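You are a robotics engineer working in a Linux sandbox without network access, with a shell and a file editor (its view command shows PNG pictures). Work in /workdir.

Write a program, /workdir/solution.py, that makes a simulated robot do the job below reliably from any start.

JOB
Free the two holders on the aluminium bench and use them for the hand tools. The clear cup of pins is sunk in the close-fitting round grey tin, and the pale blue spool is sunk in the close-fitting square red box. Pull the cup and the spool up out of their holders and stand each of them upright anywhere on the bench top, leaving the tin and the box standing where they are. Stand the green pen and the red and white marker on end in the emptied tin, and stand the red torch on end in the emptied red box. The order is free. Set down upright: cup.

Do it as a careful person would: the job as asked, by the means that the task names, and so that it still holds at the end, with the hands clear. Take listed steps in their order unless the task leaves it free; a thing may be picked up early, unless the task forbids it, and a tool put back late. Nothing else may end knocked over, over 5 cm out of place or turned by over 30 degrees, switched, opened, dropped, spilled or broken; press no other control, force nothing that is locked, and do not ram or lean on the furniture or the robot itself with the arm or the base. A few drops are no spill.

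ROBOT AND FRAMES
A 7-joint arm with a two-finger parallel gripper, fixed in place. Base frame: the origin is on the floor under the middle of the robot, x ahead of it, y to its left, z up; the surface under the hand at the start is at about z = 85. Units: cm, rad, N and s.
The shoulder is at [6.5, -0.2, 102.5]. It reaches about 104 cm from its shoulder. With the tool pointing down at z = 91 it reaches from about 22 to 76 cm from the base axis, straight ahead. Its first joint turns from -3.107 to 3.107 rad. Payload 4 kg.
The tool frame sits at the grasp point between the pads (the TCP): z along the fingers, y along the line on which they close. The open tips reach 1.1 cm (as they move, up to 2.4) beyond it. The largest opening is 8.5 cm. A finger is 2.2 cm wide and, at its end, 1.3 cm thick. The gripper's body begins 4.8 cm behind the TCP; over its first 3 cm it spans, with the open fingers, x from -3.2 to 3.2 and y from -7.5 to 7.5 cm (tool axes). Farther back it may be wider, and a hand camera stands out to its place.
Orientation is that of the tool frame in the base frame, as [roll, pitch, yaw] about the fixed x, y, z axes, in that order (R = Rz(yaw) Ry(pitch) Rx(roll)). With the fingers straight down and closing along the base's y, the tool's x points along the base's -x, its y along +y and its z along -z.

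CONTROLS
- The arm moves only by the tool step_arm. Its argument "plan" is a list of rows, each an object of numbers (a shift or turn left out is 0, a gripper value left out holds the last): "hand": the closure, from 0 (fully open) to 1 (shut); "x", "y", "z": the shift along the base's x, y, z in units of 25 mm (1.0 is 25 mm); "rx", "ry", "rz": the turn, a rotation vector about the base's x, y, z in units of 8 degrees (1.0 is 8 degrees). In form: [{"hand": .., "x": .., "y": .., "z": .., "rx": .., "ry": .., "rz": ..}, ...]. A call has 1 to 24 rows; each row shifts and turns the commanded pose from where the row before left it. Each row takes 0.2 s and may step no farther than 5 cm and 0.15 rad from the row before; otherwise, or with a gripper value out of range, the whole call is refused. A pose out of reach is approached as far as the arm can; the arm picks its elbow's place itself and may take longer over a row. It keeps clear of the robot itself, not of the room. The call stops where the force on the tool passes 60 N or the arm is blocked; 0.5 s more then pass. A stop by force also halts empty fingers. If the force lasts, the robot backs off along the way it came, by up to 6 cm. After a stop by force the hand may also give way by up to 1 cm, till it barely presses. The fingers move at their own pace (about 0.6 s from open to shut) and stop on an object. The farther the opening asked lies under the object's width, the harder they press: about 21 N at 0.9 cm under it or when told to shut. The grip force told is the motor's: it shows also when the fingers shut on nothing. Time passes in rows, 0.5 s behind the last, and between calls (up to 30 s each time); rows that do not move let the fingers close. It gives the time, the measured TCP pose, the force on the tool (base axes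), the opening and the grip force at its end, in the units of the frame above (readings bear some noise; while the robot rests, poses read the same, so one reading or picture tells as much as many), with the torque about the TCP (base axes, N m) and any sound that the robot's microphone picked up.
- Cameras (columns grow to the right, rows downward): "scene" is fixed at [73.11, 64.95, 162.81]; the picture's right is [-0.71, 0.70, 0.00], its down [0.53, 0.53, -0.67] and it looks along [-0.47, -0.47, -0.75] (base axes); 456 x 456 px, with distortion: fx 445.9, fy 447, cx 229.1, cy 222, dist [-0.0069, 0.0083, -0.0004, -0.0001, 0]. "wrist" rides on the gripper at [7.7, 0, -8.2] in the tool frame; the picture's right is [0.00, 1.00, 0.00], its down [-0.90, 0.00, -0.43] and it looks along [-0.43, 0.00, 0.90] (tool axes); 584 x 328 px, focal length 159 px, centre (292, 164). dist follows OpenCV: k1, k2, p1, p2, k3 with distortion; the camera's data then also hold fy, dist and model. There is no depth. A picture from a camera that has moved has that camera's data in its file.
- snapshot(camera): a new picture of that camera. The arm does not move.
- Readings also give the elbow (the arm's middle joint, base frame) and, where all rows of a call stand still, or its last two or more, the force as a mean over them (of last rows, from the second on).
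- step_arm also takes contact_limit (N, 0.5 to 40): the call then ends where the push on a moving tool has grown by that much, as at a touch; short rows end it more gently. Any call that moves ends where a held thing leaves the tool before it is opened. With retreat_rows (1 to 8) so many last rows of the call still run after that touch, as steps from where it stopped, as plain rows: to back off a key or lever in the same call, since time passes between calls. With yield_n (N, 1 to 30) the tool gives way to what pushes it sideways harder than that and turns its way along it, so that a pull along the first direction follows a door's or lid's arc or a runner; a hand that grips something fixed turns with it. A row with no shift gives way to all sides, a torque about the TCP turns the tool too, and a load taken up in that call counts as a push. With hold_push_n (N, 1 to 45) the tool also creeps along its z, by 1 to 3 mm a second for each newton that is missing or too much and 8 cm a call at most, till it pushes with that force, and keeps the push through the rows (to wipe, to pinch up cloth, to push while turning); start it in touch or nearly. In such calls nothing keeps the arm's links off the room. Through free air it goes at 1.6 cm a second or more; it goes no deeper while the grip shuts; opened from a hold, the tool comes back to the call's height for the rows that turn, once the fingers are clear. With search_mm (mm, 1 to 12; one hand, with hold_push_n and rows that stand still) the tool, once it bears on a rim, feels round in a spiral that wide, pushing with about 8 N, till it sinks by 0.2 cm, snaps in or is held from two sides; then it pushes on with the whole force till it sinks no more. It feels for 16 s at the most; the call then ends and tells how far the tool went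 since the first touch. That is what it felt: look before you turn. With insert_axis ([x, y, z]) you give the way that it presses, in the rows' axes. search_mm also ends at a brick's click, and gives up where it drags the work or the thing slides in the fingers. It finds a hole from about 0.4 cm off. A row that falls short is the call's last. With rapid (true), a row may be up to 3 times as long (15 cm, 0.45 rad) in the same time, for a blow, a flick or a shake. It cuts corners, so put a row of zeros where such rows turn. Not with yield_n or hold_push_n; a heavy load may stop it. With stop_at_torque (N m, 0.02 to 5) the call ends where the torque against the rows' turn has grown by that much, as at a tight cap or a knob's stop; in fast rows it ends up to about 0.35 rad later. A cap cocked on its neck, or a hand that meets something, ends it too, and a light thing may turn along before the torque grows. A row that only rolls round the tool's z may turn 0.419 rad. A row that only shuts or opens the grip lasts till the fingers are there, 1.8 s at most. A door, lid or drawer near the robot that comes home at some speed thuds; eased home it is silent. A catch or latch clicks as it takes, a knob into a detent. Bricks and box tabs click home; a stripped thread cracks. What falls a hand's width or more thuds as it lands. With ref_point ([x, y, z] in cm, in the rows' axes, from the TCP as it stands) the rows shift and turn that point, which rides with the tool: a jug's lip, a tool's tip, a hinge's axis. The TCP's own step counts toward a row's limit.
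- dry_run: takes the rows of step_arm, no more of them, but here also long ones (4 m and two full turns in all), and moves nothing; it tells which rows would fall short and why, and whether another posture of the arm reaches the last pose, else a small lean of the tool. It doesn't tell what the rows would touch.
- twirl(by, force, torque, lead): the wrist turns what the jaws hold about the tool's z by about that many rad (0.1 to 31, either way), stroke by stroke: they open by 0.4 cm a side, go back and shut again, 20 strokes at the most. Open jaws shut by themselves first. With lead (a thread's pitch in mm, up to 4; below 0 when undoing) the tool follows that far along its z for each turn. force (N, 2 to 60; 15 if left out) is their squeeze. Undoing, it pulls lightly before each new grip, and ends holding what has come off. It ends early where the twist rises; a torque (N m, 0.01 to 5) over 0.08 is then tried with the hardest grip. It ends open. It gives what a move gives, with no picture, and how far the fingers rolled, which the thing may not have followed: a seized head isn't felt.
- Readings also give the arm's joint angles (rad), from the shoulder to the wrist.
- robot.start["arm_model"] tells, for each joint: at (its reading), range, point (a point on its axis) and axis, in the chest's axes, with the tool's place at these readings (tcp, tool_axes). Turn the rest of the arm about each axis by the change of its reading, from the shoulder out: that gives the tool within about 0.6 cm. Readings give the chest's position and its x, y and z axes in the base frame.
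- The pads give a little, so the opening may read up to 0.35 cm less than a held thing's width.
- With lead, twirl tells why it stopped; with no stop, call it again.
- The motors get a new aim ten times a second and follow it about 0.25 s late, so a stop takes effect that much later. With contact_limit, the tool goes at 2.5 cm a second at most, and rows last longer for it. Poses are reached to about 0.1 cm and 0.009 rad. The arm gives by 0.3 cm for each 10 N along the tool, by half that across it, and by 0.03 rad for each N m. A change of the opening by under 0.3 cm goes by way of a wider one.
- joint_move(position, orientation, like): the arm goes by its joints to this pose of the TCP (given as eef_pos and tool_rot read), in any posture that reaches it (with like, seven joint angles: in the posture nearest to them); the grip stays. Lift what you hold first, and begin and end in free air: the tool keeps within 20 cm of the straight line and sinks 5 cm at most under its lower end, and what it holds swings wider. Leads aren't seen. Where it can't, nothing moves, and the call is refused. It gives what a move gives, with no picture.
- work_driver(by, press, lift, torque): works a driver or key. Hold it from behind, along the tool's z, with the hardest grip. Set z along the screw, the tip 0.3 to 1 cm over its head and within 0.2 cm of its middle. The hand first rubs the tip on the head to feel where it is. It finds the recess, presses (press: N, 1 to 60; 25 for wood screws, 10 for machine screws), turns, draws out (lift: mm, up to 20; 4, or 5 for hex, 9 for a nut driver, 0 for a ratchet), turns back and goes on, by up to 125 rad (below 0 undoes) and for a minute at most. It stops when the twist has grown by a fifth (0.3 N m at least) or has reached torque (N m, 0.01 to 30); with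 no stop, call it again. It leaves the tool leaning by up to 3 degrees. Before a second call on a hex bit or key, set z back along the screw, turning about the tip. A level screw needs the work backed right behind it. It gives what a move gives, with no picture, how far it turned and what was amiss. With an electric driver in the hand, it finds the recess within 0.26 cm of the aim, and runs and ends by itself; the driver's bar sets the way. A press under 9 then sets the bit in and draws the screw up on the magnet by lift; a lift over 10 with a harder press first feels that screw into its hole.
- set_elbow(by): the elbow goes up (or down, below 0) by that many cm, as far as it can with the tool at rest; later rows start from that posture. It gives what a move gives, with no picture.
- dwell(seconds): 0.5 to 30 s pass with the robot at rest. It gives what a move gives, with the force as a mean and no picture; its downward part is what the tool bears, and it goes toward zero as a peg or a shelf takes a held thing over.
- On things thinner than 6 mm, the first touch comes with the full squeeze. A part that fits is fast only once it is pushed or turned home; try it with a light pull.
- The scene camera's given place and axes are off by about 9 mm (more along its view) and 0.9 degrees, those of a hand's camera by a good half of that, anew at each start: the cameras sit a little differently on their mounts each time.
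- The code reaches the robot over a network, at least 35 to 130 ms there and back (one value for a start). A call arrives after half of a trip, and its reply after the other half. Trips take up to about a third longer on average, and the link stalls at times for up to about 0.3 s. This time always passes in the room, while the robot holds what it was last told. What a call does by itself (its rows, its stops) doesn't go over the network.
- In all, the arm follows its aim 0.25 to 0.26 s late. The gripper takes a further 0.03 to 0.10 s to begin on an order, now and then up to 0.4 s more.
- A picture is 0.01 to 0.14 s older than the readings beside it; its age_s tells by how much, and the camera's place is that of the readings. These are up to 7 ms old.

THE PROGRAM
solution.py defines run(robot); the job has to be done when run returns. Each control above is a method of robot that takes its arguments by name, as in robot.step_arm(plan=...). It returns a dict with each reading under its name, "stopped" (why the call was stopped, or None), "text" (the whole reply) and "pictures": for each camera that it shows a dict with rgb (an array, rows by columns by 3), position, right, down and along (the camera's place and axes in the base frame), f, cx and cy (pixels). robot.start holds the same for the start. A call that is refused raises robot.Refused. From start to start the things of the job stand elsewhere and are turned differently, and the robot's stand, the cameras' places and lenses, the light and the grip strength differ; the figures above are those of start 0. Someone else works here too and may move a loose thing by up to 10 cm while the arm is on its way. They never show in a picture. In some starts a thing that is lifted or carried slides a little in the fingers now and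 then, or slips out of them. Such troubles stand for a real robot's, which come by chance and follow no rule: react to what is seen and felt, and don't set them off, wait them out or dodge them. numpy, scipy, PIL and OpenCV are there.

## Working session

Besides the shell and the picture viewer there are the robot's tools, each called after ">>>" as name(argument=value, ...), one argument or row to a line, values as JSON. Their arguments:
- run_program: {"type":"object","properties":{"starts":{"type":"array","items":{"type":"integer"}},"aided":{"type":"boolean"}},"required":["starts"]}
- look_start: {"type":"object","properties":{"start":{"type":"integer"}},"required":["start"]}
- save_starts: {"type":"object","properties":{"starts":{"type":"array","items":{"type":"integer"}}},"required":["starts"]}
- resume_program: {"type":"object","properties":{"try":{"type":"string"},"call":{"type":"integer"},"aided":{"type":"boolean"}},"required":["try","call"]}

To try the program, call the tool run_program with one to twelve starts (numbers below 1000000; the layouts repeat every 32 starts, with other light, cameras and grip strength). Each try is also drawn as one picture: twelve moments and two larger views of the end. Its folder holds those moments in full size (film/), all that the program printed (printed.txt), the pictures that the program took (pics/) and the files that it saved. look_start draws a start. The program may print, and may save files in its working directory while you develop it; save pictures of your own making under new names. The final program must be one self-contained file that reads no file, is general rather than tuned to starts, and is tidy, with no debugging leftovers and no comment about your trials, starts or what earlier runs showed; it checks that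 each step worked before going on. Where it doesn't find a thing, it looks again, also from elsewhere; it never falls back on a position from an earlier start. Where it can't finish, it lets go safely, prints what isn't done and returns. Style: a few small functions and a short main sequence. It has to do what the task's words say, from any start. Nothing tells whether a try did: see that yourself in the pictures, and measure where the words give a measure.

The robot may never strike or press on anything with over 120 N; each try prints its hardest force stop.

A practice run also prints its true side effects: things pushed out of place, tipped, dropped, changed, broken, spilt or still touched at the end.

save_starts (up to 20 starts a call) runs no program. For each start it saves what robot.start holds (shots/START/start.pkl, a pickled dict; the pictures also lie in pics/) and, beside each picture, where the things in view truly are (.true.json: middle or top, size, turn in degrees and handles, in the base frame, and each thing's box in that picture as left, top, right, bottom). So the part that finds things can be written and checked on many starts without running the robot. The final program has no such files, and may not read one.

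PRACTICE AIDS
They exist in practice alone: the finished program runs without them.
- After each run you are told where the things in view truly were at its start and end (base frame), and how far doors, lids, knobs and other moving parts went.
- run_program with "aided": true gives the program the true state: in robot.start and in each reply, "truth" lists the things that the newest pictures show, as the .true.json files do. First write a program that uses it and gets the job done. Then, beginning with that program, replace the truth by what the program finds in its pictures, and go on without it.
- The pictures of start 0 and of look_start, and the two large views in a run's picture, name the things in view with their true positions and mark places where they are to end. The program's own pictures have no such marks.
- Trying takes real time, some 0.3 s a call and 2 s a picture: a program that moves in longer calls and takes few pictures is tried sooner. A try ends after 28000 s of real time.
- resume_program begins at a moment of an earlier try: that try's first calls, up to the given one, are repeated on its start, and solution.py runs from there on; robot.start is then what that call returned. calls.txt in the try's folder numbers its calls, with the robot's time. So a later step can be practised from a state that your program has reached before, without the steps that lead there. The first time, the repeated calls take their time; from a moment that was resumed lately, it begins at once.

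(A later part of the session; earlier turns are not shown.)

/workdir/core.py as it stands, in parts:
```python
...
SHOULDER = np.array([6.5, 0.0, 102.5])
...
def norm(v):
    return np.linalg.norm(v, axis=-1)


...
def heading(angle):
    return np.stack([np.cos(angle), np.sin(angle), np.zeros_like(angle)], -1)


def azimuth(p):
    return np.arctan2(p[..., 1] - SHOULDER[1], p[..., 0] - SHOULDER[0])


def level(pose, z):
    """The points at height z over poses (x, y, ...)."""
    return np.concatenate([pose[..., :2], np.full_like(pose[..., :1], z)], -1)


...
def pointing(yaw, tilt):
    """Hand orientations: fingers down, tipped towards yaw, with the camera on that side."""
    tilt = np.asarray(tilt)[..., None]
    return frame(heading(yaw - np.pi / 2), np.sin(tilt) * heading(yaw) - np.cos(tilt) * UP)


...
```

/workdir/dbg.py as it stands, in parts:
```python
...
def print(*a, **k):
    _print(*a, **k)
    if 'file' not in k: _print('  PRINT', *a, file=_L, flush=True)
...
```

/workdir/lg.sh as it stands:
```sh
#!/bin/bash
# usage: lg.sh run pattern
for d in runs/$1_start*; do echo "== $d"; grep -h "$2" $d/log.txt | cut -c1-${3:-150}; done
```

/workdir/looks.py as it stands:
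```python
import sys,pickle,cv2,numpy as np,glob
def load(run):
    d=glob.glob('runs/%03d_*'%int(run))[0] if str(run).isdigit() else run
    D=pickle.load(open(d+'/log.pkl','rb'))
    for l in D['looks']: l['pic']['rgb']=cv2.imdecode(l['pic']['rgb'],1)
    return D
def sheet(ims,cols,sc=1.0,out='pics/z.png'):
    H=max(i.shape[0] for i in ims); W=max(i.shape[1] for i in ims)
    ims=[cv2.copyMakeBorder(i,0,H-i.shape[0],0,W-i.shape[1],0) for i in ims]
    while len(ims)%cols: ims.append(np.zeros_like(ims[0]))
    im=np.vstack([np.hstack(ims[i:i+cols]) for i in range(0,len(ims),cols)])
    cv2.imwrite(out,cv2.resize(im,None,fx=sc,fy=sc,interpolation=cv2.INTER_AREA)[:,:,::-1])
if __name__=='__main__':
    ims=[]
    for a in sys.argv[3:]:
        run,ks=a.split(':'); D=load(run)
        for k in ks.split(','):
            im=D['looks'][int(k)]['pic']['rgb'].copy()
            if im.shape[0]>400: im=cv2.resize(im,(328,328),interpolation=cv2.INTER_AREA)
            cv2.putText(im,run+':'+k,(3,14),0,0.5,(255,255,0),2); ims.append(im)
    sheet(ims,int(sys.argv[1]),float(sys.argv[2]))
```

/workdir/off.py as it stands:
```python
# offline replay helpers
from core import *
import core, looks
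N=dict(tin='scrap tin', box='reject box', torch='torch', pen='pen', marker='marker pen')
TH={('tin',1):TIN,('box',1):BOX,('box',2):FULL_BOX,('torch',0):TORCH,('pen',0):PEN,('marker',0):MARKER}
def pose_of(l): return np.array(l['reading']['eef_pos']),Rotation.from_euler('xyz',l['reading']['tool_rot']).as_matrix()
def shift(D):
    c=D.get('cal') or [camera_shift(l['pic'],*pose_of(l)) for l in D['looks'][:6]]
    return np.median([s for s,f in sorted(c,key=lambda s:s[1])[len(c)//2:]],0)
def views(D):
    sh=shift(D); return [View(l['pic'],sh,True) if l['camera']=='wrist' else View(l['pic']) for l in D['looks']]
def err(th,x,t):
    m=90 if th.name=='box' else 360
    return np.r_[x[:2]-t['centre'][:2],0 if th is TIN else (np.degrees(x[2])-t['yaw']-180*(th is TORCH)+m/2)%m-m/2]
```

```bash
cd /workdir && ./lg.sh 013 "SLIDE" 130; ./lg.sh 013 "FIND box" 100 | awk '/==/{print;n=0;next}{n++; if(n<5)print}'
```

```text
== runs/013_start12
== runs/013_start18
  SLIDE torch [0.1, 0.1, -0.4] h 4.5 dz -2.4 fit [-0.1, -0.6, -0.1] 0.78
  SLIDE torch [0.1, 0.0, -0.4] h 16.9 dz 0.1 fit [-0.4, -1.5, 0.4] 0.50
  SLIDE pen [-0.4, 0.1, 0.1] h 1.0 dz -0.5 fit [-0.8, -2.3, -0.2] 0.45
  SLIDE pen [-0.4, 0.0, 0.1] h 14.2 dz -0.5 fit [2.9, -2.6, 0.0] 0.68
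  SLIDE marker [0.0, 0.1, -0.0] h 1.8 dz -0.9 fit [0.2, 1.2, 0.3] 0.47
  SLIDE marker [0.1, 0.0, -0.0] h 13.6 dz 0.0 fit [-0.4, -1.9, -0.5] 0.45
== runs/013_start22
== runs/013_start23
== runs/013_start28
  SLIDE torch [-0.3, 0.1, -0.3] h 4.5 dz -2.5 fit [0.2, -0.8, 0.2] 0.93
  SLIDE torch [-0.3, 0.0, -0.3] h 17.0 dz -0.5 fit [0.1, -1.1, -0.0] 0.79
  SLIDE pen [-0.2, -0.1, -0.1] h 1.0 dz -0.5 fit [0.0, 0.2, -0.1] 0.68
  SLIDE pen [-0.1, -0.1, -0.1] h 14.1 dz 0.2 fit [0.1, 1.6, -0.2] 0.28
  SLIDE marker [-0.4, 0.1, 0.2] h 1.8 dz -0.9 fit [-0.6, -1.1, -0.4] 0.43
  SLIDE marker [-0.3, -0.0, 0.2] h 13.5 dz -0.3 fit [-0.3, -1.5, 0.2] 0.40
== runs/013_start3
== runs/013_start4
  SLIDE torch [0.0, 0.1, -0.4] h 4.5 dz -2.5 fit [-0.1, -0.2, -0.2] 0.85
  SLIDE torch [0.0, 0.1, -0.4] h 17.0 dz 0.0 fit [-0.5, -0.6, -0.3] 0.66
  SLIDE pen [-0.0, -0.0, 0.0] h 1.1 dz -0.6 fit [-0.1, -0.1, 0.3] 0.55
  SLIDE pen [-0.0, -0.0, 0.1] h 14.2 dz -0.1 fit [-0.6, -2.5, 0.3] 0.40
  SLIDE marker [-0.0, -0.1, 0.0] h 1.8 dz -1.0 fit [0.0, 0.1, 0.0] 0.73
  SLIDE marker [-0.4, -0.0, 0.4] h 13.6 dz 0.1 fit [0.1, 0.9, 0.2] 0.44
== runs/013_start5
  SLIDE torch [-0.0, 0.1, -0.3] h 4.5 dz -2.4 fit [0.0, -0.6, 0.1] 0.89
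  SLIDE torch [0.1, 0.1, -0.4] h 17.0 dz -0.1 fit [0.3, -1.2, 0.0] 0.84
  SLIDE pen [0.0, -0.0, 0.1] h 1.0 dz -0.6 fit [0.4, -0.1, 0.3] 0.62
  SLIDE pen [-0.1, -0.1, -0.0] h 14.2 dz -0.1 fit [-0.1, -0.4, 0.0] 0.37
  SLIDE marker [0.1, -0.1, -0.0] h 1.8 dz -0.9 fit [-0.1, -0.5, -0.1] 0.28
  SLIDE marker [0.0, -0.0, 0.0] h 13.5 dz 0.1 fit [0.2, 1.7, 0.4] 0.31
== runs/013_start6
  SLIDE torch [-0.0, 0.1, -0.2] h 4.5 dz -2.6 fit [0.0, 0.0, 0.0] 0.63
  SLIDE torch [-0.0, 0.1, -0.3] h 17.0 dz -0.1 fit [0.1, -0.4, 0.1] 0.48
  SLIDE pen [-0.4, 0.4, 0.2] h 1.1 dz -0.4 fit [-0.4, -0.1, -0.1] 0.40
  SLIDE pen [-0.4, 0.3, 0.2] h 14.2 dz -0.5 fit [1.4, -1.3, 0.1] 0.53
  SLIDE marker [-0.0, 0.0, 0.1] h 1.9 dz -1.1 fit [0.1, 0.1, -0.0] 0.88
  SLIDE marker [-0.1, 0.1, 0.1] h 13.6 dz -0.1 fit [0.2, -0.0, 0.2] 0.65
== runs/013_start7
  SLIDE torch [-0.0, 0.0, -0.3] h 4.5 dz -2.4 fit [-0.1, -0.4, 0.2] 0.77
  SLIDE torch [0.1, 0.0, -0.4] h 16.9 dz -0.0 fit [-0.0, -0.9, 0.4] 0.64
  SLIDE pen [-0.2, 0.2, 0.1] h 1.1 dz -0.5 fit [0.2, -0.1, 0.0] 0.50
  SLIDE pen [-0.2, 0.1, 0.0] h 14.2 dz -0.3 fit [1.1, -2.5, -0.1] 0.70
  SLIDE marker [0.1, 0.0, -0.1] h 2.3 dz -1.1 fit [-0.9, -1.1, -0.3] 0.47
  SLIDE marker [5.6, -0.2, 3.2] h 6.6 dz 6.8 fit [-2.1, -0.6, 0.4] 0.19
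== runs/013_start8
== runs/013_start9
  SLIDE torch [-0.2, 0.0, -0.2] h 4.5 dz -2.4 fit [0.1, 0.0, -0.2] 0.71
  SLIDE torch [-0.2, 0.1, -0.2] h 17.0 dz -0.3 fit [-2.3, 1.1, -0.3] 0.63
  SLIDE pen [-0.1, -0.1, -0.1] h 1.4 dz -0.7 fit [-0.1, -0.0, 0.0] 0.56
  SLIDE pen [-0.1, -0.1, -0.0] h 14.2 dz 0.0 fit [0.5, 1.3, 0.0] 0.45
== runs/013_start12
  FIND box look 2 n 3 [74.2, 20.4, 0.9] fit 0.43 err [-0.32, 0.13] 8 NONE
  FIND box look 8 n 3 [74.2, 20.5, 0.9] fit 0.30 err [-0.28, 0.23] 6 NONE
  FIND box look 11 n 3 [73.6, 21.0, 1.0] fit 0.38 err [-0.91, 0.69] 10 NONE
  FIND box look 14 n 3 [74.3, 20.2, 1.0] fit 0.42 err [-0.17, -0.11] 12 NONE
== runs/013_start18
  FIND box look 2 n 3 [64.9, 29.7, 0.9] fit 0.44 err [-0.06, 0.0] 4 NONE
  FIND box look 8 n 3 [64.9, 30.0, 0.9] fit 0.56 err [-0.09, 0.27] 5 
  FIND box look 9 n 1 [65.2, 29.5, 0.8] fit 0.64 err [0.17, -0.18] 0 
  FIND box look 10 n 1 [64.8, 29.7, 0.8] fit 0.66 err [-0.23, -0.01] 1 
== runs/013_start22
  FIND box look 2 n 3 [52.4, 35.7, 0.8] fit 0.49 err [0.41, -0.03] 1 
  FIND box look 7 n 3 [52.7, 35.2, 0.8] fit 0.47 err [0.71, -0.5] 0 
  FIND box look 14 n 3 [52.4, 35.5, 0.8] fit 0.51 err [0.38, -0.18] -2 
  FIND box look 19 n 3 [52.7, 35.6, 0.7] fit 0.50 err [0.69, -0.12] -3 
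== runs/013_start23
  FIND box look 2 n 3 [70.8, 43.4, 0.8] fit 0.44 err [-0.2, 0.62] 4 NONE
  FIND box look 8 n 3 [71.1, 43.4, 0.8] fit 0.27 err [0.12, 0.62] 1 NONE
  FIND box look 11 n 3 [70.7, 43.5, 0.8] fit 0.35 err [-0.34, 0.74] 0 NONE
  FIND box look 14 n 3 [70.7, 43.3, 0.9] fit 0.32 err [-0.26, 0.51] 6 NONE
== runs/013_start28
  FIND box look 2 n 3 [59.1, 35.9, 0.8] fit 0.57 err [0.07, 0.14] 2 
  FIND box look 6 n 1 [59.2, 35.8, 0.8] fit 0.64 err [0.23, -0.0] -1 
  FIND box look 7 n 1 [59.0, 35.9, 0.8] fit 0.67 err [0.02, 0.06] -1 
  FIND box look 8 n 1 [59.3, 35.8, 0.8] fit 0.79 err [0.26, -0.03] 0 
== runs/013_start3
  FIND box look 2 n 3 [52.7, 35.1, 0.7] fit 0.38 err [0.35, -0.28] -2 NONE
  FIND box look 8 n 3 [53.1, 35.1, 0.8] fit 0.40 err [0.75, -0.29] 1 NONE
  FIND box look 11 n 3 [52.7, 34.9, 0.6] fit 0.38 err [0.43, -0.47] -10 NONE
  FIND box look 14 n 3 [52.7, 35.1, 0.7] fit 0.40 err [0.36, -0.26] -3 NONE
== runs/013_start4
  FIND box look 2 n 3 [64.1, 21.8, 0.8] fit 0.65 err [0.03, 0.08] 1 
  FIND box look 6 n 1 [64.0, 21.5, 0.8] fit 0.64 err [-0.14, -0.23] 2 
  FIND box look 7 n 1 [64.0, 21.6, 0.8] fit 0.61 err [-0.12, -0.11] 1 
  FIND box look 8 n 1 [64.0, 21.3, 0.8] fit 0.46 err [-0.06, -0.39] 0 
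== runs/013_start5
  FIND box look 2 n 3 [65.8, 21.5, 0.5] fit 0.46 err [-0.15, -0.17] -14 
  FIND box look 6 n 1 [65.9, 21.9, 0.8] fit 0.55 err [-0.06, 0.22] -2 
  FIND box look 7 n 1 [66.0, 21.9, 0.8] fit 0.49 err [0.01, 0.22] 1 
  FIND box look 8 n 1 [66.2, 22.0, 0.8] fit 0.43 err [0.19, 0.25] -0 NONE
== runs/013_start6
  FIND box look 2 n 3 [57.2, 21.9, 0.8] fit 0.57 err [0.11, 0.07] -2 
  FIND box look 6 n 1 [57.1, 21.5, 0.8] fit 0.63 err [-0.03, -0.25] 0 
  FIND box look 7 n 1 [57.0, 21.6, 0.8] fit 0.59 err [-0.07, -0.17] 2 
  FIND box look 8 n 1 [57.0, 21.5, 0.8] fit 0.58 err [-0.05, -0.25] 1 
== runs/013_start7
  FIND box look 2 n 3 [57.9, 29.6, 0.6] fit 0.56 err [-0.09, -0.1] -8 
  FIND box look 7 n 3 [57.7, 29.3, 0.6] fit 0.41 err [-0.31, -0.43] -8 NONE
  FIND box look 11 n 1 [58.4, 29.7, 0.8] fit 0.66 err [0.37, -0.03] 1 
  FIND box look 12 n 1 [58.3, 29.7, 0.8] fit 0.65 err [0.27, -0.03] 1 
== runs/013_start8
  FIND box look 2 n 3 [67.8, 33.3, 0.8] fit 0.48 err [-0.05, 0.67] -0 
  FIND box look 6 n 1 [67.8, 32.4, 0.8] fit 0.68 err [-0.13, -0.16] 0 
  FIND box look 7 n 1 [67.9, 32.5, 0.8] fit 0.69 err [-0.04, -0.1] 2 
  FIND box look 10 n 3 [68.2, 33.0, 0.8] fit 0.48 err [0.26, 0.42] 0 
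== runs/013_start9
  FIND box look 2 n 3 [57.9, 30.4, 0.9] fit 0.55 err [-0.07, 0.67] 4 
  FIND box look 6 n 1 [57.9, 29.8, 0.8] fit 0.48 err [-0.08, 0.09] -1 
  FIND box look 7 n 1 [57.9, 29.7, 0.8] fit 0.58 err [-0.08, -0.03] -1 
  FIND box look 8 n 1 [58.1, 29.3, 0.7] fit 0.64 err [0.19, -0.39] -4 
```

```bash
cd /workdir && cat > crop.py <<'EOF'
import sys
from off import *
import looks
def crops(specs, name, half=45, sc=4, cols=5, draw=None):
    ims=[]
    for d,ks in specs:
        D=looks.load(d); V=views(D)
        for k in ks:
            l=D['looks'][k]; v=V[k]; t=D['looks'][-1]['truth'][name] if name not in l['truth'] else l['truth'][name]
            ray=(np.array(t['centre'])-v.position)@v.axes.T; uv=v.centre+v.focal*ray[:2]/ray[2]
            h=int(max(22,9*v.focal[0]/ray[2]))
            im=cv2.getRectSubPix(l['pic']['rgb'],(2*h,2*h),tuple(map(float,uv)))
            im=cv2.resize(im,(240,240),interpolation=cv2.INTER_CUBIC)
            cv2.putText(im,d.split('start')[1]+':%d'%k,(3,14),0,0.5,(255,255,0),2); ims.append(im)
    looks.sheet(ims,cols)
if __name__=='__main__':
    crops([(a.split(':')[0],[int(k) for k in a.split(':')[1].split(',')]) for a in sys.argv[3:]],N.get(sys.argv[1],sys.argv[1]),cols=int(sys.argv[2]))
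EOF
python crop.py box 6 runs/013_start3:0,1,2,6,7,8 runs/013_start12:0,1,2,6,7,8 runs/013_start23:0,1,2,6,7,8 runs/013_start5:0,1,2,6,7,8
```

```text
(no output)
```

View /workdir/pics/z.png

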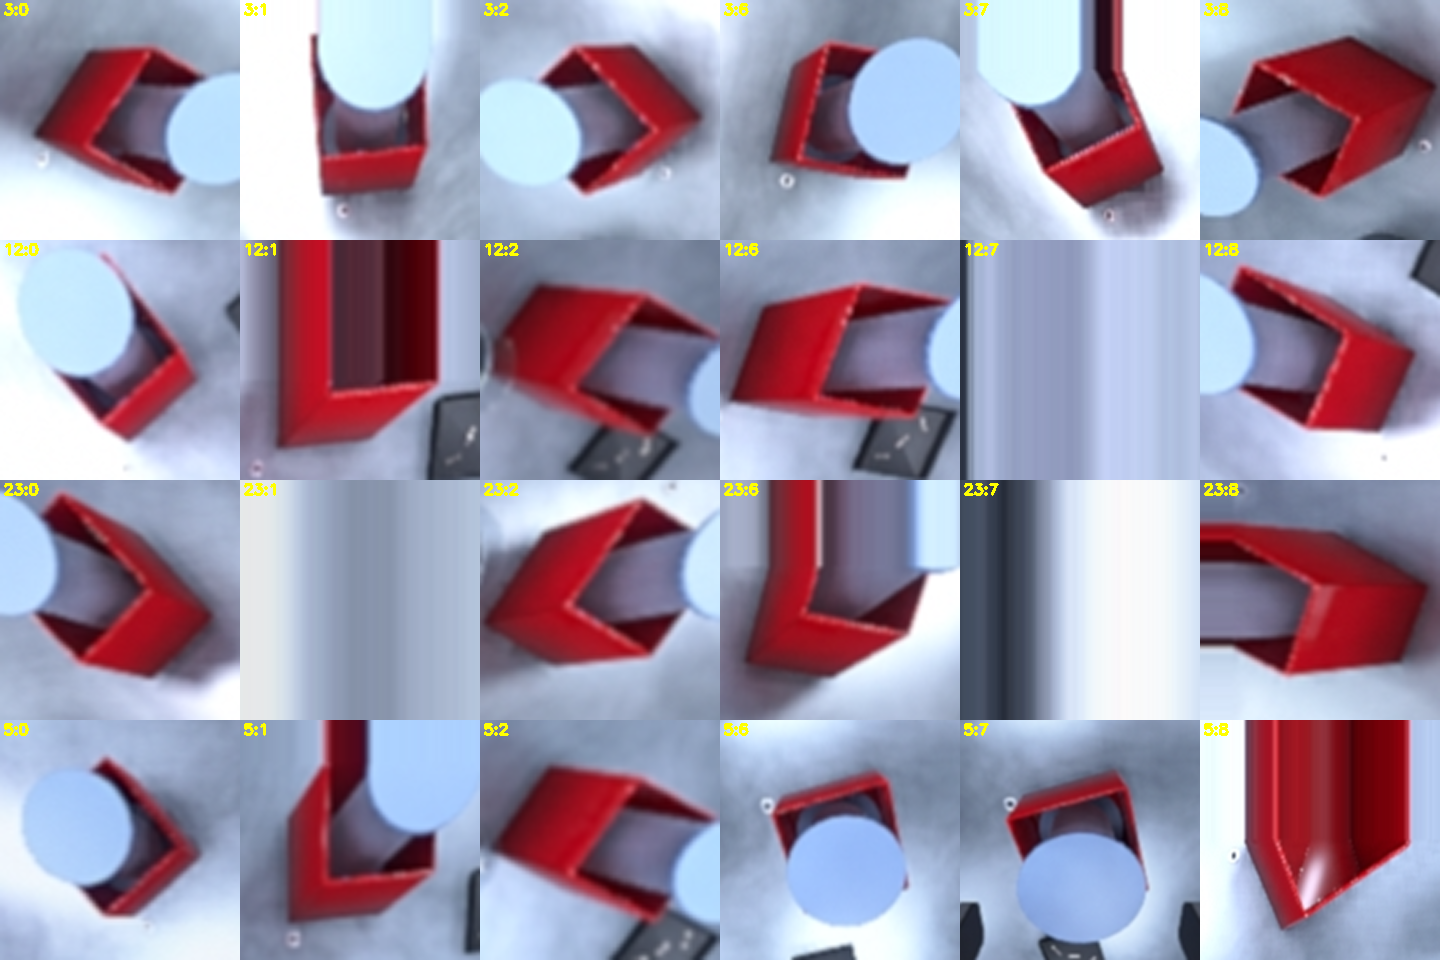

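```bash
cd /workdir && grep -A14 "HELD spool" runs/013_start23/log.txt | cut -c1-200; echo; grep -B3 -A4 "HELD marker\|HELD pen" runs/013_start9/log.txt | cut -c1-170 | head -40; grep -B2 -A3 "HELD marker" runs/013_start7/log.txt | cut -c1-170 | head -30;  grep -B2 -A3 "HELD marker" runs/013_start18/log.txt | cut -c1-170 | head -12
```

```text
  HELD spool 6.72 tilt 20 cam up
     step 11 t222 [71.2, 42.6, 101.9] w 6.72 F [0.0, -0.0, -0.0] q [0.6, 1.1, 0.0, 0.1, 0.0, 1.5, -0.1]  
     join 0 t225 [71.0, 42.6, 108.6] w 6.72 F [0.0, 0.0, -2.0] q [0.6, 1.0, -0.0, 0.2, 0.0, 1.5, -0.1]  LIKE 0.02
     join 0 t227 [71.1, 22.7, 96.2] w 6.62 F [-0.0, 1.0, -2.0] q [0.3, 1.2, 0.0, 0.1, 0.0, 1.9, -0.0]  LIKE 0.11
  REFUSED joint_move it found no way there; nothing moved [0.3, 1.3, -0.1, 0.1, 0.1, 1.9, -0.0]
     step 3 t229 [74.2, 23.6, 98.0] w 6.62 F [-0.0, 1.0, -1.0] q [0.3, 1.2, 0.1, 0.0, -0.0, 1.8, -0.0]  
  PRINT spool: the arm fell short
     dwel 0 t232 [74.2, 23.6, 98.0] w 6.62 F [0.0, -0.0, -1.0] q [0.3, 1.2, 0.1, 0.0, -0.0, 1.8, -0.0]  
     step 3 t233 [70.0, 22.0, 107.0] w 6.62 F [-0.0, 0.0, -1.0] q [0.3, 1.0, 0.1, 0.2, -0.0, 1.9, -0.0]  
  REFUSED joint_move it found no way there; nothing moved [0.3, 1.3, -0.1, 0.1, 0.1, 1.9, -0.0]
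     step 3 t236 [76.2, 24.0, 104.3] w 6.62 F [1.0, -0.0, -0.0] q [0.3, 1.1, 0.1, 0.0, -0.1, 1.7, -0.0]  
     grip 0.00 t237 [76.2, 24.0, 104.3] w 8.52 F [-0.0, 0.0, -1.0] q [0.3, 1.1, 0.1, 0.0, -0.1, 1.7, -0.1]  heard: thud 
     join 0 t240 [71.4, 3.7, 111.2] w 8.52 F [0.0, 0.0, -1.0] q [0.1, 0.7, 0.0, 0.7, -0.0, 1.5, -0.0]  LIKE 0.01
     join 0 t242 [55.5, -10.0, 112.0] w 8.52 F [-1.0, -0.0, 1.0] q [-0.2, 0.3, 0.1, 1.3, -0.0, 1.3, 0.0]  LIKE 0.05
     join 0 t245 [35.1, 12.1, 112.0] w 8.52 F [1.0, -0.0, 1.0] q [0.4, -0.2, 0.0, 1.8, -0.0, 1.3, 0.0]  LIKE 0.00

     step 1 t183 [26.1, 34.5, 90.7] w 3.57 F [0.0, 0.0, -1.0] q [1.1, 0.5, 0.0, 1.7, 0.1, 1.1, -2.8]  
     step 10 t186 [26.1, 34.6, 87.6] w 3.57 F [0.0, -0.0, -1.0] q [1.1, 0.5, 0.0, 1.8, 0.1, 1.0, -2.8]  
     grip 1.00 t187 [26.1, 34.6, 87.6] w 0.98 F [-0.0, -1.0, 0.0] q [1.1, 0.5, 0.0, 1.8, 0.1, 1.0, -2.8]  
  HELD pen 0.98 tilt 10 cam up
     step 6 t189 [26.0, 34.5, 92.1] w 0.01 F [1.0, -0.0, -0.0] q [1.1, 0.5, 0.0, 1.7, 0.1, 1.1, -2.8] stopped in row 6: the held thing left the tool; the commande 
  PRINT pen: it slipped out of the fingers
     dwel 0 t191 [26.0, 34.5, 92.1] w 0.01 F [-0.0, -0.0, 0.0] q [1.1, 0.5, 0.0, 1.7, 0.1, 1.1, -2.8]  
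     step 3 t192 [26.1, 34.5, 102.0] w 0.01 F [-0.0, 0.0, -0.0] q [1.1, 0.4, 0.0, 1.5, 0.1, 1.4, -2.8]  
--
     step 1 t238 [25.9, 34.7, 90.7] w 3.52 F [0.0, -0.0, -0.0] q [1.1, 0.5, 0.0, 1.7, 0.1, 1.1, -2.8]  
     step 11 t241 [26.0, 34.7, 87.7] w 3.52 F [1.0, 0.0, -0.0] q [1.1, 0.5, 0.0, 1.8, 0.0, 1.0, -2.8]  
     grip 1.00 t242 [26.0, 34.7, 87.7] w 0.92 F [-0.0, 0.0, -1.0] q [1.1, 0.5, 0.0, 1.8, 0.0, 1.0, -2.8]  
  HELD pen 0.92 tilt 10 cam up
     step 6 t244 [26.0, 34.7, 92.7] w 0.92 F [1.0, 1.0, -1.0] q [1.1, 0.5, 0.0, 1.7, 0.0, 1.2, -2.8]  
  SLIDE pen [-0.1, -0.1, -0.1] h 1.4 dz -0.7 fit [-0.1, -0.0, 0.0] 0.56
  INHAND pen look 24 [-0.1, -0.0, 0.0] fit 0.56 true off before [-0.1, -0.1, -0.1] after [-0.1, -0.1, -0.1] tilt 19 est -0
     join 0 t246 [26.3, 35.5, 97.6] w 0.92 F [-0.0, 0.0, 0.0] q [1.1, 0.3, 0.0, 1.7, 0.0, 1.2, -2.8]  LIKE 0.00
--
     step 1 t283 [43.5, 62.7, 90.9] w 4.3 F [0.0, 0.0, 0.0] q [0.8, 1.0, -0.0, 0.7, -0.5, 1.2, -1.7]  
     step 11 t286 [43.4, 62.8, 87.7] w 4.3 F [0.0, 1.0, -2.0] q [0.8, 1.1, -0.0, 0.8, -0.5, 1.2, -1.7]  
     grip 1.00 t287 [43.4, 62.7, 87.7] w 2.06 F [0.0, -0.0, -0.0] q [0.8, 1.1, -0.0, 0.8, -0.5, 1.2, -1.7]  
  HELD marker 2.06 tilt 30 cam dn
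     step 6 t289 [43.4, 62.8, 92.8] w 2.06 F [-0.0, -1.0, -1.0] q [0.8, 1.0, -0.0, 0.7, -0.5, 1.3, -1.8]  
  PRINT marker: it lies too close to something and is moved clear first
     dwel 0 t292 [43.4, 62.8, 92.7] w 1.99 F [0.0, -0.0, 0.0] q [0.8, 1.0, -0.0, 0.7, -0.5, 1.3, -1.8]  
     step 3 t293 [42.8, 62.2, 102.8] w 1.99 F [0.0, 0.0, -0.0] q [0.8, 1.0, -0.0, 0.5, -0.5, 1.5, -1.9]  
--
     step 1 t341 [29.0, 64.3, 90.8] w 4.33 F [0.0, -1.0, 0.0] q [1.1, 0.9, 0.0, 0.8, -0.3, 1.3, -1.8]  
     step 11 t344 [29.1, 64.3, 87.6] w 4.33 F [1.0, 0.0, -0.0] q [1.1, 1.0, 0.0, 0.9, -0.3, 1.2, -1.8]  
     grip 1.00 t345 [29.1, 64.3, 87.7] w 1.67 F [-0.0, 0.0, -0.0] q [1.1, 1.0, 0.0, 0.9, -0.3, 1.2, -1.8]  
  HELD marker 1.67 tilt 15 cam dn
     step 5 t347 [29.0, 64.2, 92.7] w 1.67 F [1.0, -1.0, -0.0] q [1.1, 0.9, 0.0, 0.8, -0.3, 1.3, -1.9]  
  PRINT marker: it lies too close to something and is moved clear first
     dwel 0 t349 [29.0, 64.2, 92.6] w 1.67 F [1.0, 0.0, -0.0] q [1.1, 0.9, 0.0, 0.8, -0.3, 1.3, -1.9]  
     step 3 t350 [28.8, 63.7, 102.7] w 1.67 F [-1.0, -1.0, -1.0] q [1.1, 0.9, 0.0, 0.5, -0.3, 1.6, -1.9]  
--
     step 1 t397 [39.3, 58.9, 90.7] w 4.3 F [0.0, 1.0, 0.0] q [0.9, 0.9, -0.0, 0.8, -0.3, 1.3, -1.8]  
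     step 10 t400 [39.4, 58.9, 87.8] w 4.3 F [0.0, 0.0, 0.0] q [0.9, 1.0, -0.0, 0.9, -0.3, 1.2, -1.8]  
     grip 1.00 t401 [39.4, 58.9, 87.8] w 1.68 F [-1.0, -0.0, -0.0] q [0.9, 1.0, 0.0, 0.9, -0.3, 1.2, -1.8]  
  HELD marker 1.68 tilt 15 cam dn
     step 11 t293 [43.3, 55.2, 87.7] w 4.36 F [-0.0, 0.0, -0.0] q [1.2, 0.8, -0.0, 1.3, 0.6, 0.9, 1.7]  
     grip 1.00 t294 [43.3, 55.2, 87.7] w 1.99 F [-1.0, 1.0, -0.0] q [1.2, 0.8, -0.0, 1.3, 0.6, 0.9, 1.7]  
  HELD marker 1.99 tilt 29 cam dn
     step 5 t296 [43.2, 55.2, 92.7] w 0.0 F [-0.0, 0.0, -0.0] q [1.2, 0.8, -0.0, 1.2, 0.6, 1.0, 1.7] stopped in row 5: the held thing left the tool; the commande 
  PRINT marker: it slipped out of the fingers
     dwel 0 t299 [43.2, 55.2, 92.7] w 0.0 F [-1.0, -0.0, -0.0] q [1.2, 0.8, -0.0, 1.2, 0.6, 1.0, 1.7]  
--
     step 11 t355 [43.1, 54.9, 87.6] w 4.34 F [1.0, 0.0, 0.0] q [1.2, 0.8, 0.0, 1.3, 0.6, 0.9, 1.7]  
     grip 1.00 t356 [43.1, 54.9, 87.6] w 1.91 F [0.0, 0.0, 2.0] q [1.2, 0.8, 0.0, 1.3, 0.6, 0.9, 1.6]  
  HELD marker 1.91 tilt 30 cam dn
     step 6 t358 [43.1, 54.9, 92.6] w 1.91 F [0.0, 0.0, 0.0] q [1.2, 0.8, -0.0, 1.2, 0.6, 1.0, 1.7]  
  SLIDE marker [0.1, 0.0, -0.1] h 2.3 dz -1.1 fit [-0.9, -1.1, -0.3] 0.47
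  INHAND marker look 34 [-0.9, -1.1, -0.3] fit 0.47 true off before [0.1, 0.0, -0.1] after [-0.8, 0.0, 0.3] tilt 17 est 6
--
     step 10 t440 [47.7, 58.1, 87.8] w 4.32 F [0.0, -0.0, 0.0] q [0.9, 1.0, -0.0, 0.8, -0.2, 1.2, -2.2]  
     grip 1.00 t441 [47.7, 58.2, 87.8] w 1.68 F [-0.0, -0.0, -1.0] q [0.9, 1.0, -0.0, 0.8, -0.2, 1.2, -2.2]  
  HELD marker 1.68 tilt 15 cam dn
     step 6 t443 [47.7, 58.1, 92.8] w 1.68 F [0.0, -0.0, -0.0] q [0.9, 1.0, 0.0, 0.7, -0.2, 1.3, -2.3]  
  PRINT marker: it lies too close to something and is moved clear first
     dwel 0 t445 [47.7, 58.1, 92.8] w 1.68 F [1.0, 0.0, -0.0] q [0.9, 1.0, 0.0, 0.7, -0.2, 1.3, -2.3]  
--
     step 11 t499 [41.1, 62.1, 87.7] w 4.28 F [0.0, -1.0, 0.0] q [1.0, 1.0, 0.0, 0.8, -0.2, 1.2, -2.2]  
     grip 1.00 t500 [41.1, 62.2, 87.7] w 1.69 F [-0.0, 0.0, -0.0] q [1.0, 1.0, 0.0, 0.8, -0.2, 1.2, -2.2]  
  HELD marker 1.69 tilt 15 cam dn
     step 5 t502 [41.1, 62.2, 92.7] w 1.69 F [-0.0, 1.0, -0.0] q [1.0, 1.0, 0.0, 0.7, -0.2, 1.3, -2.2]  
  PRINT marker: it lies too close to something and is moved clear first
     dwel 0 t504 [41.1, 62.2, 92.7] w 1.69 F [-0.0, 0.0, 0.0] q [1.0, 1.0, 0.0, 0.7, -0.2, 1.3, -2.2]  
     step 11 t301 [30.4, 66.7, 87.6] w 4.29 F [0.0, -0.0, 1.0] q [1.2, 0.9, 0.0, 1.0, 0.0, 1.0, -0.1]  
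     grip 1.00 t302 [30.4, 66.8, 87.7] w 1.67 F [0.0, -1.0, 1.0] q [1.2, 0.9, 0.0, 1.0, 0.0, 1.0, -0.1]  
  HELD marker 1.67 tilt 15 cam up
     step 5 t304 [30.4, 66.6, 92.6] w 0.0 F [1.0, -0.0, -0.0] q [1.2, 0.9, 0.0, 0.9, 0.0, 1.1, -0.1]  
  PRINT marker: it slipped out of the fingers
     dwel 0 t306 [30.4, 66.6, 92.6] w 0.0 F [1.0, -1.0, -1.0] q [1.2, 0.9, 0.0, 0.9, 0.0, 1.1, -0.1]  
--
     step 10 t339 [29.9, 66.2, 87.9] w 4.24 F [-0.0, 0.0, 0.0] q [1.2, 0.9, -0.0, 1.0, 0.0, 0.9, -0.1]  
     grip 1.00 t340 [29.9, 66.2, 87.9] w 1.71 F [-0.0, -0.0, -0.0] q [1.2, 0.9, -0.0, 1.0, 0.0, 0.9, -0.1]  
  HELD marker 1.71 tilt 15 cam up
     step 6 t342 [29.8, 66.2, 92.8] w 1.71 F [0.0, -1.0, -0.0] q [1.2, 0.9, -0.0, 1.0, 0.0, 1.1, -0.1]  
  PRINT marker: it lies too close to something and is moved clear first
```

```bash
cd /workdir && ls runs/013_start9 runs/013_start9/film | head -40; python - <<'EOF'
import json,glob
t=json.load(open(glob.glob('shots/9/pics/*scene.true.json')[0]))
for x in (t if isinstance(t,list) else t['things']): print({k:x[k] for k in x if k in('name','centre','size','yaw','foot_top_z')})
EOF
```

```text
runs/013_start9:
calls.txt
film
film.png
log.pkl
log.txt
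pics
printed.txt
solution.py

runs/013_start9/film:
00_0s.png
01_31s.png
02_56s.png
03_82s.png
04_114s.png
05_148s.png
06_187s.png
07_251s.png
08_310s.png
09_387s.png
10_478s.png
11_580s.png
{'name': 'pin cup', 'centre': [42.4, 35.4, 89.7], 'size': [6.2, 6.0, 8.5], 'yaw': -45.0, 'foot_top_z': [85.4, 93.9]}
{'name': 'aluminium bench top', 'size': [120.7, 75.7], 'yaw': -45.0}
{'name': 'sleeving spool', 'centre': [58.0, 29.7, 90.1], 'size': [6.8, 6.8, 9.5], 'yaw': -45.0, 'foot_top_z': [85.4, 94.9]}
{'name': 'marker pen', 'centre': [44.9, 60.6, 85.9], 'size': [13.5, 2.0, 1.8], 'yaw': 120.0, 'foot_top_z': [85.0, 86.8]}
{'name': 'scrap tin', 'centre': [42.4, 35.4, 88.5], 'size': [7.6, 7.4, 7.0], 'yaw': -45.0, 'foot_top_z': [85.0, 92.0]}
{'name': 'pen', 'centre': [25.7, 30.5, 85.5], 'size': [14.2, 1.2, 1.0], 'yaw': 82.0, 'foot_top_z': [85.0, 86.0]}
{'name': 'torch', 'centre': [62.7, -5.1, 87.2], 'size': [16.7, 4.4, 4.4], 'yaw': 8.0, 'foot_top_z': [85.0, 89.4]}
{'name': 'reject box', 'centre': [58.0, 29.7, 87.9], 'size': [7.8, 7.8, 5.7], 'yaw': -45.0, 'foot_top_z': [85.0, 90.7]}
{'name': 'pressed parts dish', 'centre': [72.5, 8.9, 85.4], 'size': [6.0, 6.0, 0.8], 'yaw': -45.0, 'foot_top_z': [85.0, 85.8]}
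```

```bash
cd /workdir && grep -A14 "INHAND marker look 34" runs/013_start7/log.txt | cut -c1-170; python looks.py 2 1 runs/013_start7:33,34,35,36
```

```text
  INHAND marker look 34 [-0.9, -1.1, -0.3] fit 0.47 true off before [0.1, 0.0, -0.1] after [-0.8, 0.0, 0.3] tilt 17 est 6
     join 0 t361 [43.9, 51.6, 99.4] w 1.91 F [0.0, 0.0, 0.0] q [1.2, 0.7, -0.0, 1.2, 0.6, 1.1, 1.1]  LIKE 0.01
     join 0 t364 [44.3, 46.6, 106.5] w 1.91 F [1.0, -0.0, -0.0] q [1.2, 0.6, 0.0, 1.2, 0.7, 1.3, 0.3]  LIKE 0.02
     join 0 t368 [44.6, 41.6, 108.8] w 1.91 F [0.0, -0.0, 0.0] q [1.2, 0.6, 0.0, 1.2, 0.8, 1.4, -0.5]  LIKE 0.01
     join 0 t371 [44.5, 37.4, 107.2] w 1.91 F [-1.0, 0.0, -0.0] q [1.2, 0.6, 0.0, 1.3, 0.8, 1.6, -1.3]  LIKE 0.03
     join 0 t374 [43.9, 33.3, 110.9] w 1.91 F [0.0, 0.0, -0.0] q [1.2, 0.6, 0.0, 1.3, 0.9, 1.7, -2.1]  LIKE 0.02
     join 0 t375 [44.0, 33.8, 106.9] w 1.91 F [0.0, 0.0, 0.0] q [1.2, 0.7, 0.0, 1.3, 0.9, 1.7, -2.1]  LIKE 0.02
  SLIDE marker [5.6, -0.2, 3.2] h 6.6 dz 6.8 fit [-2.1, -0.6, 0.4] 0.19
  INHAND marker look 35 [-2.1, -0.6, 0.4] fit 0.19 true off before [5.6, -0.2, 3.2] after [5.6, -0.2, 3.2] tilt 156 est 90
     step 18 t379 [43.5, 34.4, 100.0] w 1.91 F [0.0, 0.0, 0.0] q [1.2, 0.8, 0.0, 1.3, 0.9, 1.6, -2.3]  
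     step 24 t385 [43.5, 34.4, 95.1] w 1.91 F [0.0, 0.0, -1.0] q [1.2, 0.9, 0.0, 1.4, 0.9, 1.5, -2.3]  
     step 4 t386 [43.5, 34.4, 94.3] w 1.91 F [1.0, -1.0, 0.0] q [1.3, 0.9, 0.0, 1.4, 0.9, 1.5, -2.4]  
  LOWER -2.59 False
  PRINT marker: it did not reach the bottom of the tin
     dwel 0 t389 [43.5, 34.4, 94.3] w 1.91 F [1.0, 0.0, 0.0] q [1.3, 0.9, 0.0, 1.4, 0.9, 1.5, -2.4]  
```

View /workdir/pics/z.png

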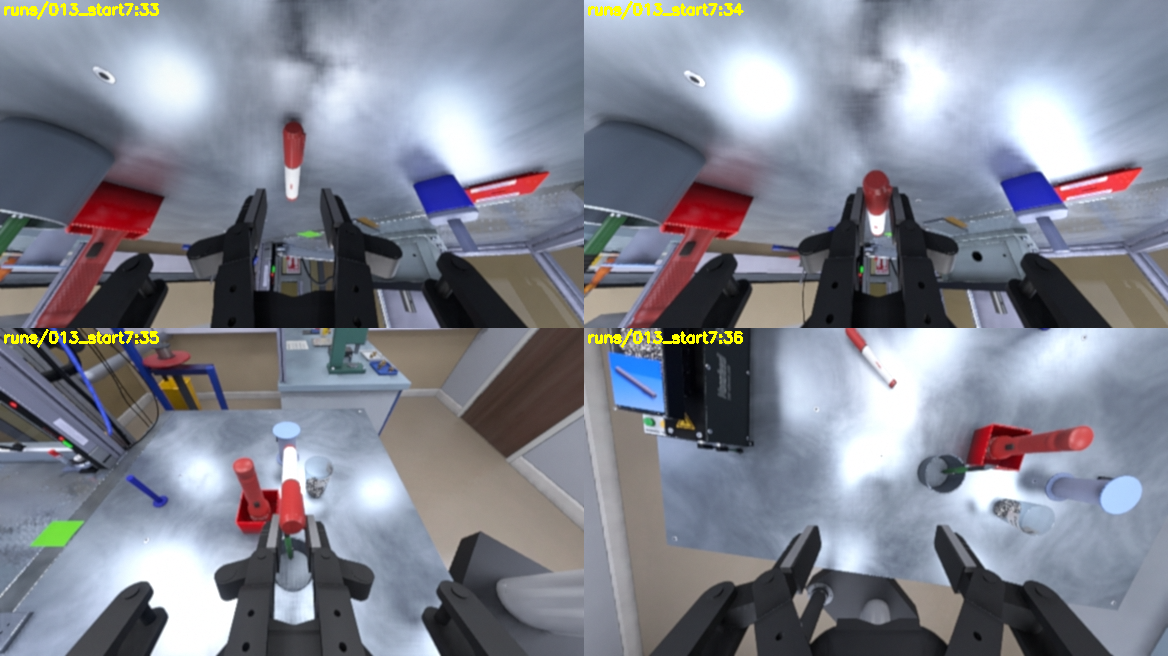

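```bash
cd /workdir && cat > cover.py <<'EOF'
from core import *
import json,glob
P={}
for i in range(32):
    for f in glob.glob('shots/%d/pics/*.true.json'%i):
        t=json.load(open(f))
        for x in (t if isinstance(t,list) else t['things']):
            if 'centre' in x and x['name'] in('marker pen','pen','torch','reject box','scrap tin'): P.setdefault(x['name'],{})[i]=x['centre']
for n in P:
    p=np.array(list(P[n].values())); r=norm(p[:,:2]-SHOULDER[:2]); a=azimuth(p)
    print(n,len(p),'r',np.percentile(r,[0,10,50,90,100]).round(),'az',np.percentile(a,[0,10,50,90,100]).round(2))
pts=np.vstack([list(P[n].values()) for n in P]); rng=np.random.default_rng(0)
pts=np.vstack([pts+heading(rng.uniform(0,7,len(pts)))*rng.uniform(0,8,(len(pts),1)) for _ in range(6)])
def vis(yaw,d,h=118,tilt=.25):
    R=pointing(np.array(yaw),tilt); c=level(SHOULDER+d*heading(np.array(yaw)),h)+R@[7.7,0,-8.2]
    ax=np.array([[0,1,0],[-.9,0,-.43],[-.43,0,.9]])@R.T
    ok=True
    for off in [(5,0,0),(-5,0,0),(0,5,0),(0,-5,0)]:
        ray=(pts+off-c)@ax.T; u,v=ray[:,0]/ray[:,2],ray[:,1]/ray[:,2]
        ok=ok&(abs(u)<1.5)&(v>-1.0)&(v<0.1+0.5*np.maximum(abs(u)-.55,0))&(norm(ray)<62)
    return ok
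def rate(S): n=sum(vis(*s).astype(int) for s in S); return (n>=1).mean().round(3),(n>=2).mean().round(3)
print(rate([(1.25,46),(.7,31),(.1,50)]))
for k in (3,4,5):
    best=(0,)
    S=np.c_[np.linspace(1.3,0,k),np.full(k,40.)]
    for it in range(1500):
        T=S+rng.normal(size=S.shape)*[.1,4]*(rng.random((k,1))<.5); T[:,1]=T[:,1].clip(30,56); s=rate(T); s=(s[0]*2+s[1],s)
        if s[0]>=best[0]: best,S=s,T
    print(k,best,S.round(2).tolist())
print(rate([(1.25,33),(1.0,50),(.6,30),(.25,50),(0,36)]),rate([(1.15,30),(1.0,50),(.45,30),(.2,50)]))
EOF
python cover.py
```

```text
marker pen 32 r [28. 40. 61. 71. 76.] az [0.66 0.81 1.1  1.37 1.54]
scrap tin 32 r [36. 41. 50. 56. 69.] az [0.46 0.56 0.69 0.93 0.95]
pen 32 r [25. 31. 43. 54. 61.] az [0.53 0.82 1.13 1.59 1.68]
torch 32 r [25. 29. 41. 57. 66.] az [-0.24 -0.09  0.14  0.59  1.01]
reject box 32 r [47. 51. 59. 67. 77.] az [0.29 0.34 0.46 0.63 0.67]
(np.float64(0.914), np.float64(0.468))
3 (np.float64(2.614), (np.float64(0.94), np.float64(0.734))) [[0.95, 30.0], [0.61, 30.0], [0.57, 47.54]]
4 (np.float64(2.794), (np.float64(0.957), np.float64(0.88))) [[0.83, 30.0], [0.71, 30.0], [0.85, 53.43], [0.51, 48.3]]
5 (np.float64(2.827), (np.float64(0.966), np.float64(0.895))) [[1.47, 47.13], [0.84, 56.0], [0.83, 30.0], [0.51, 30.0], [0.3, 50.99]]
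(np.float64(0.964), np.float64(0.797)) (np.float64(0.97), np.float64(0.741))
```

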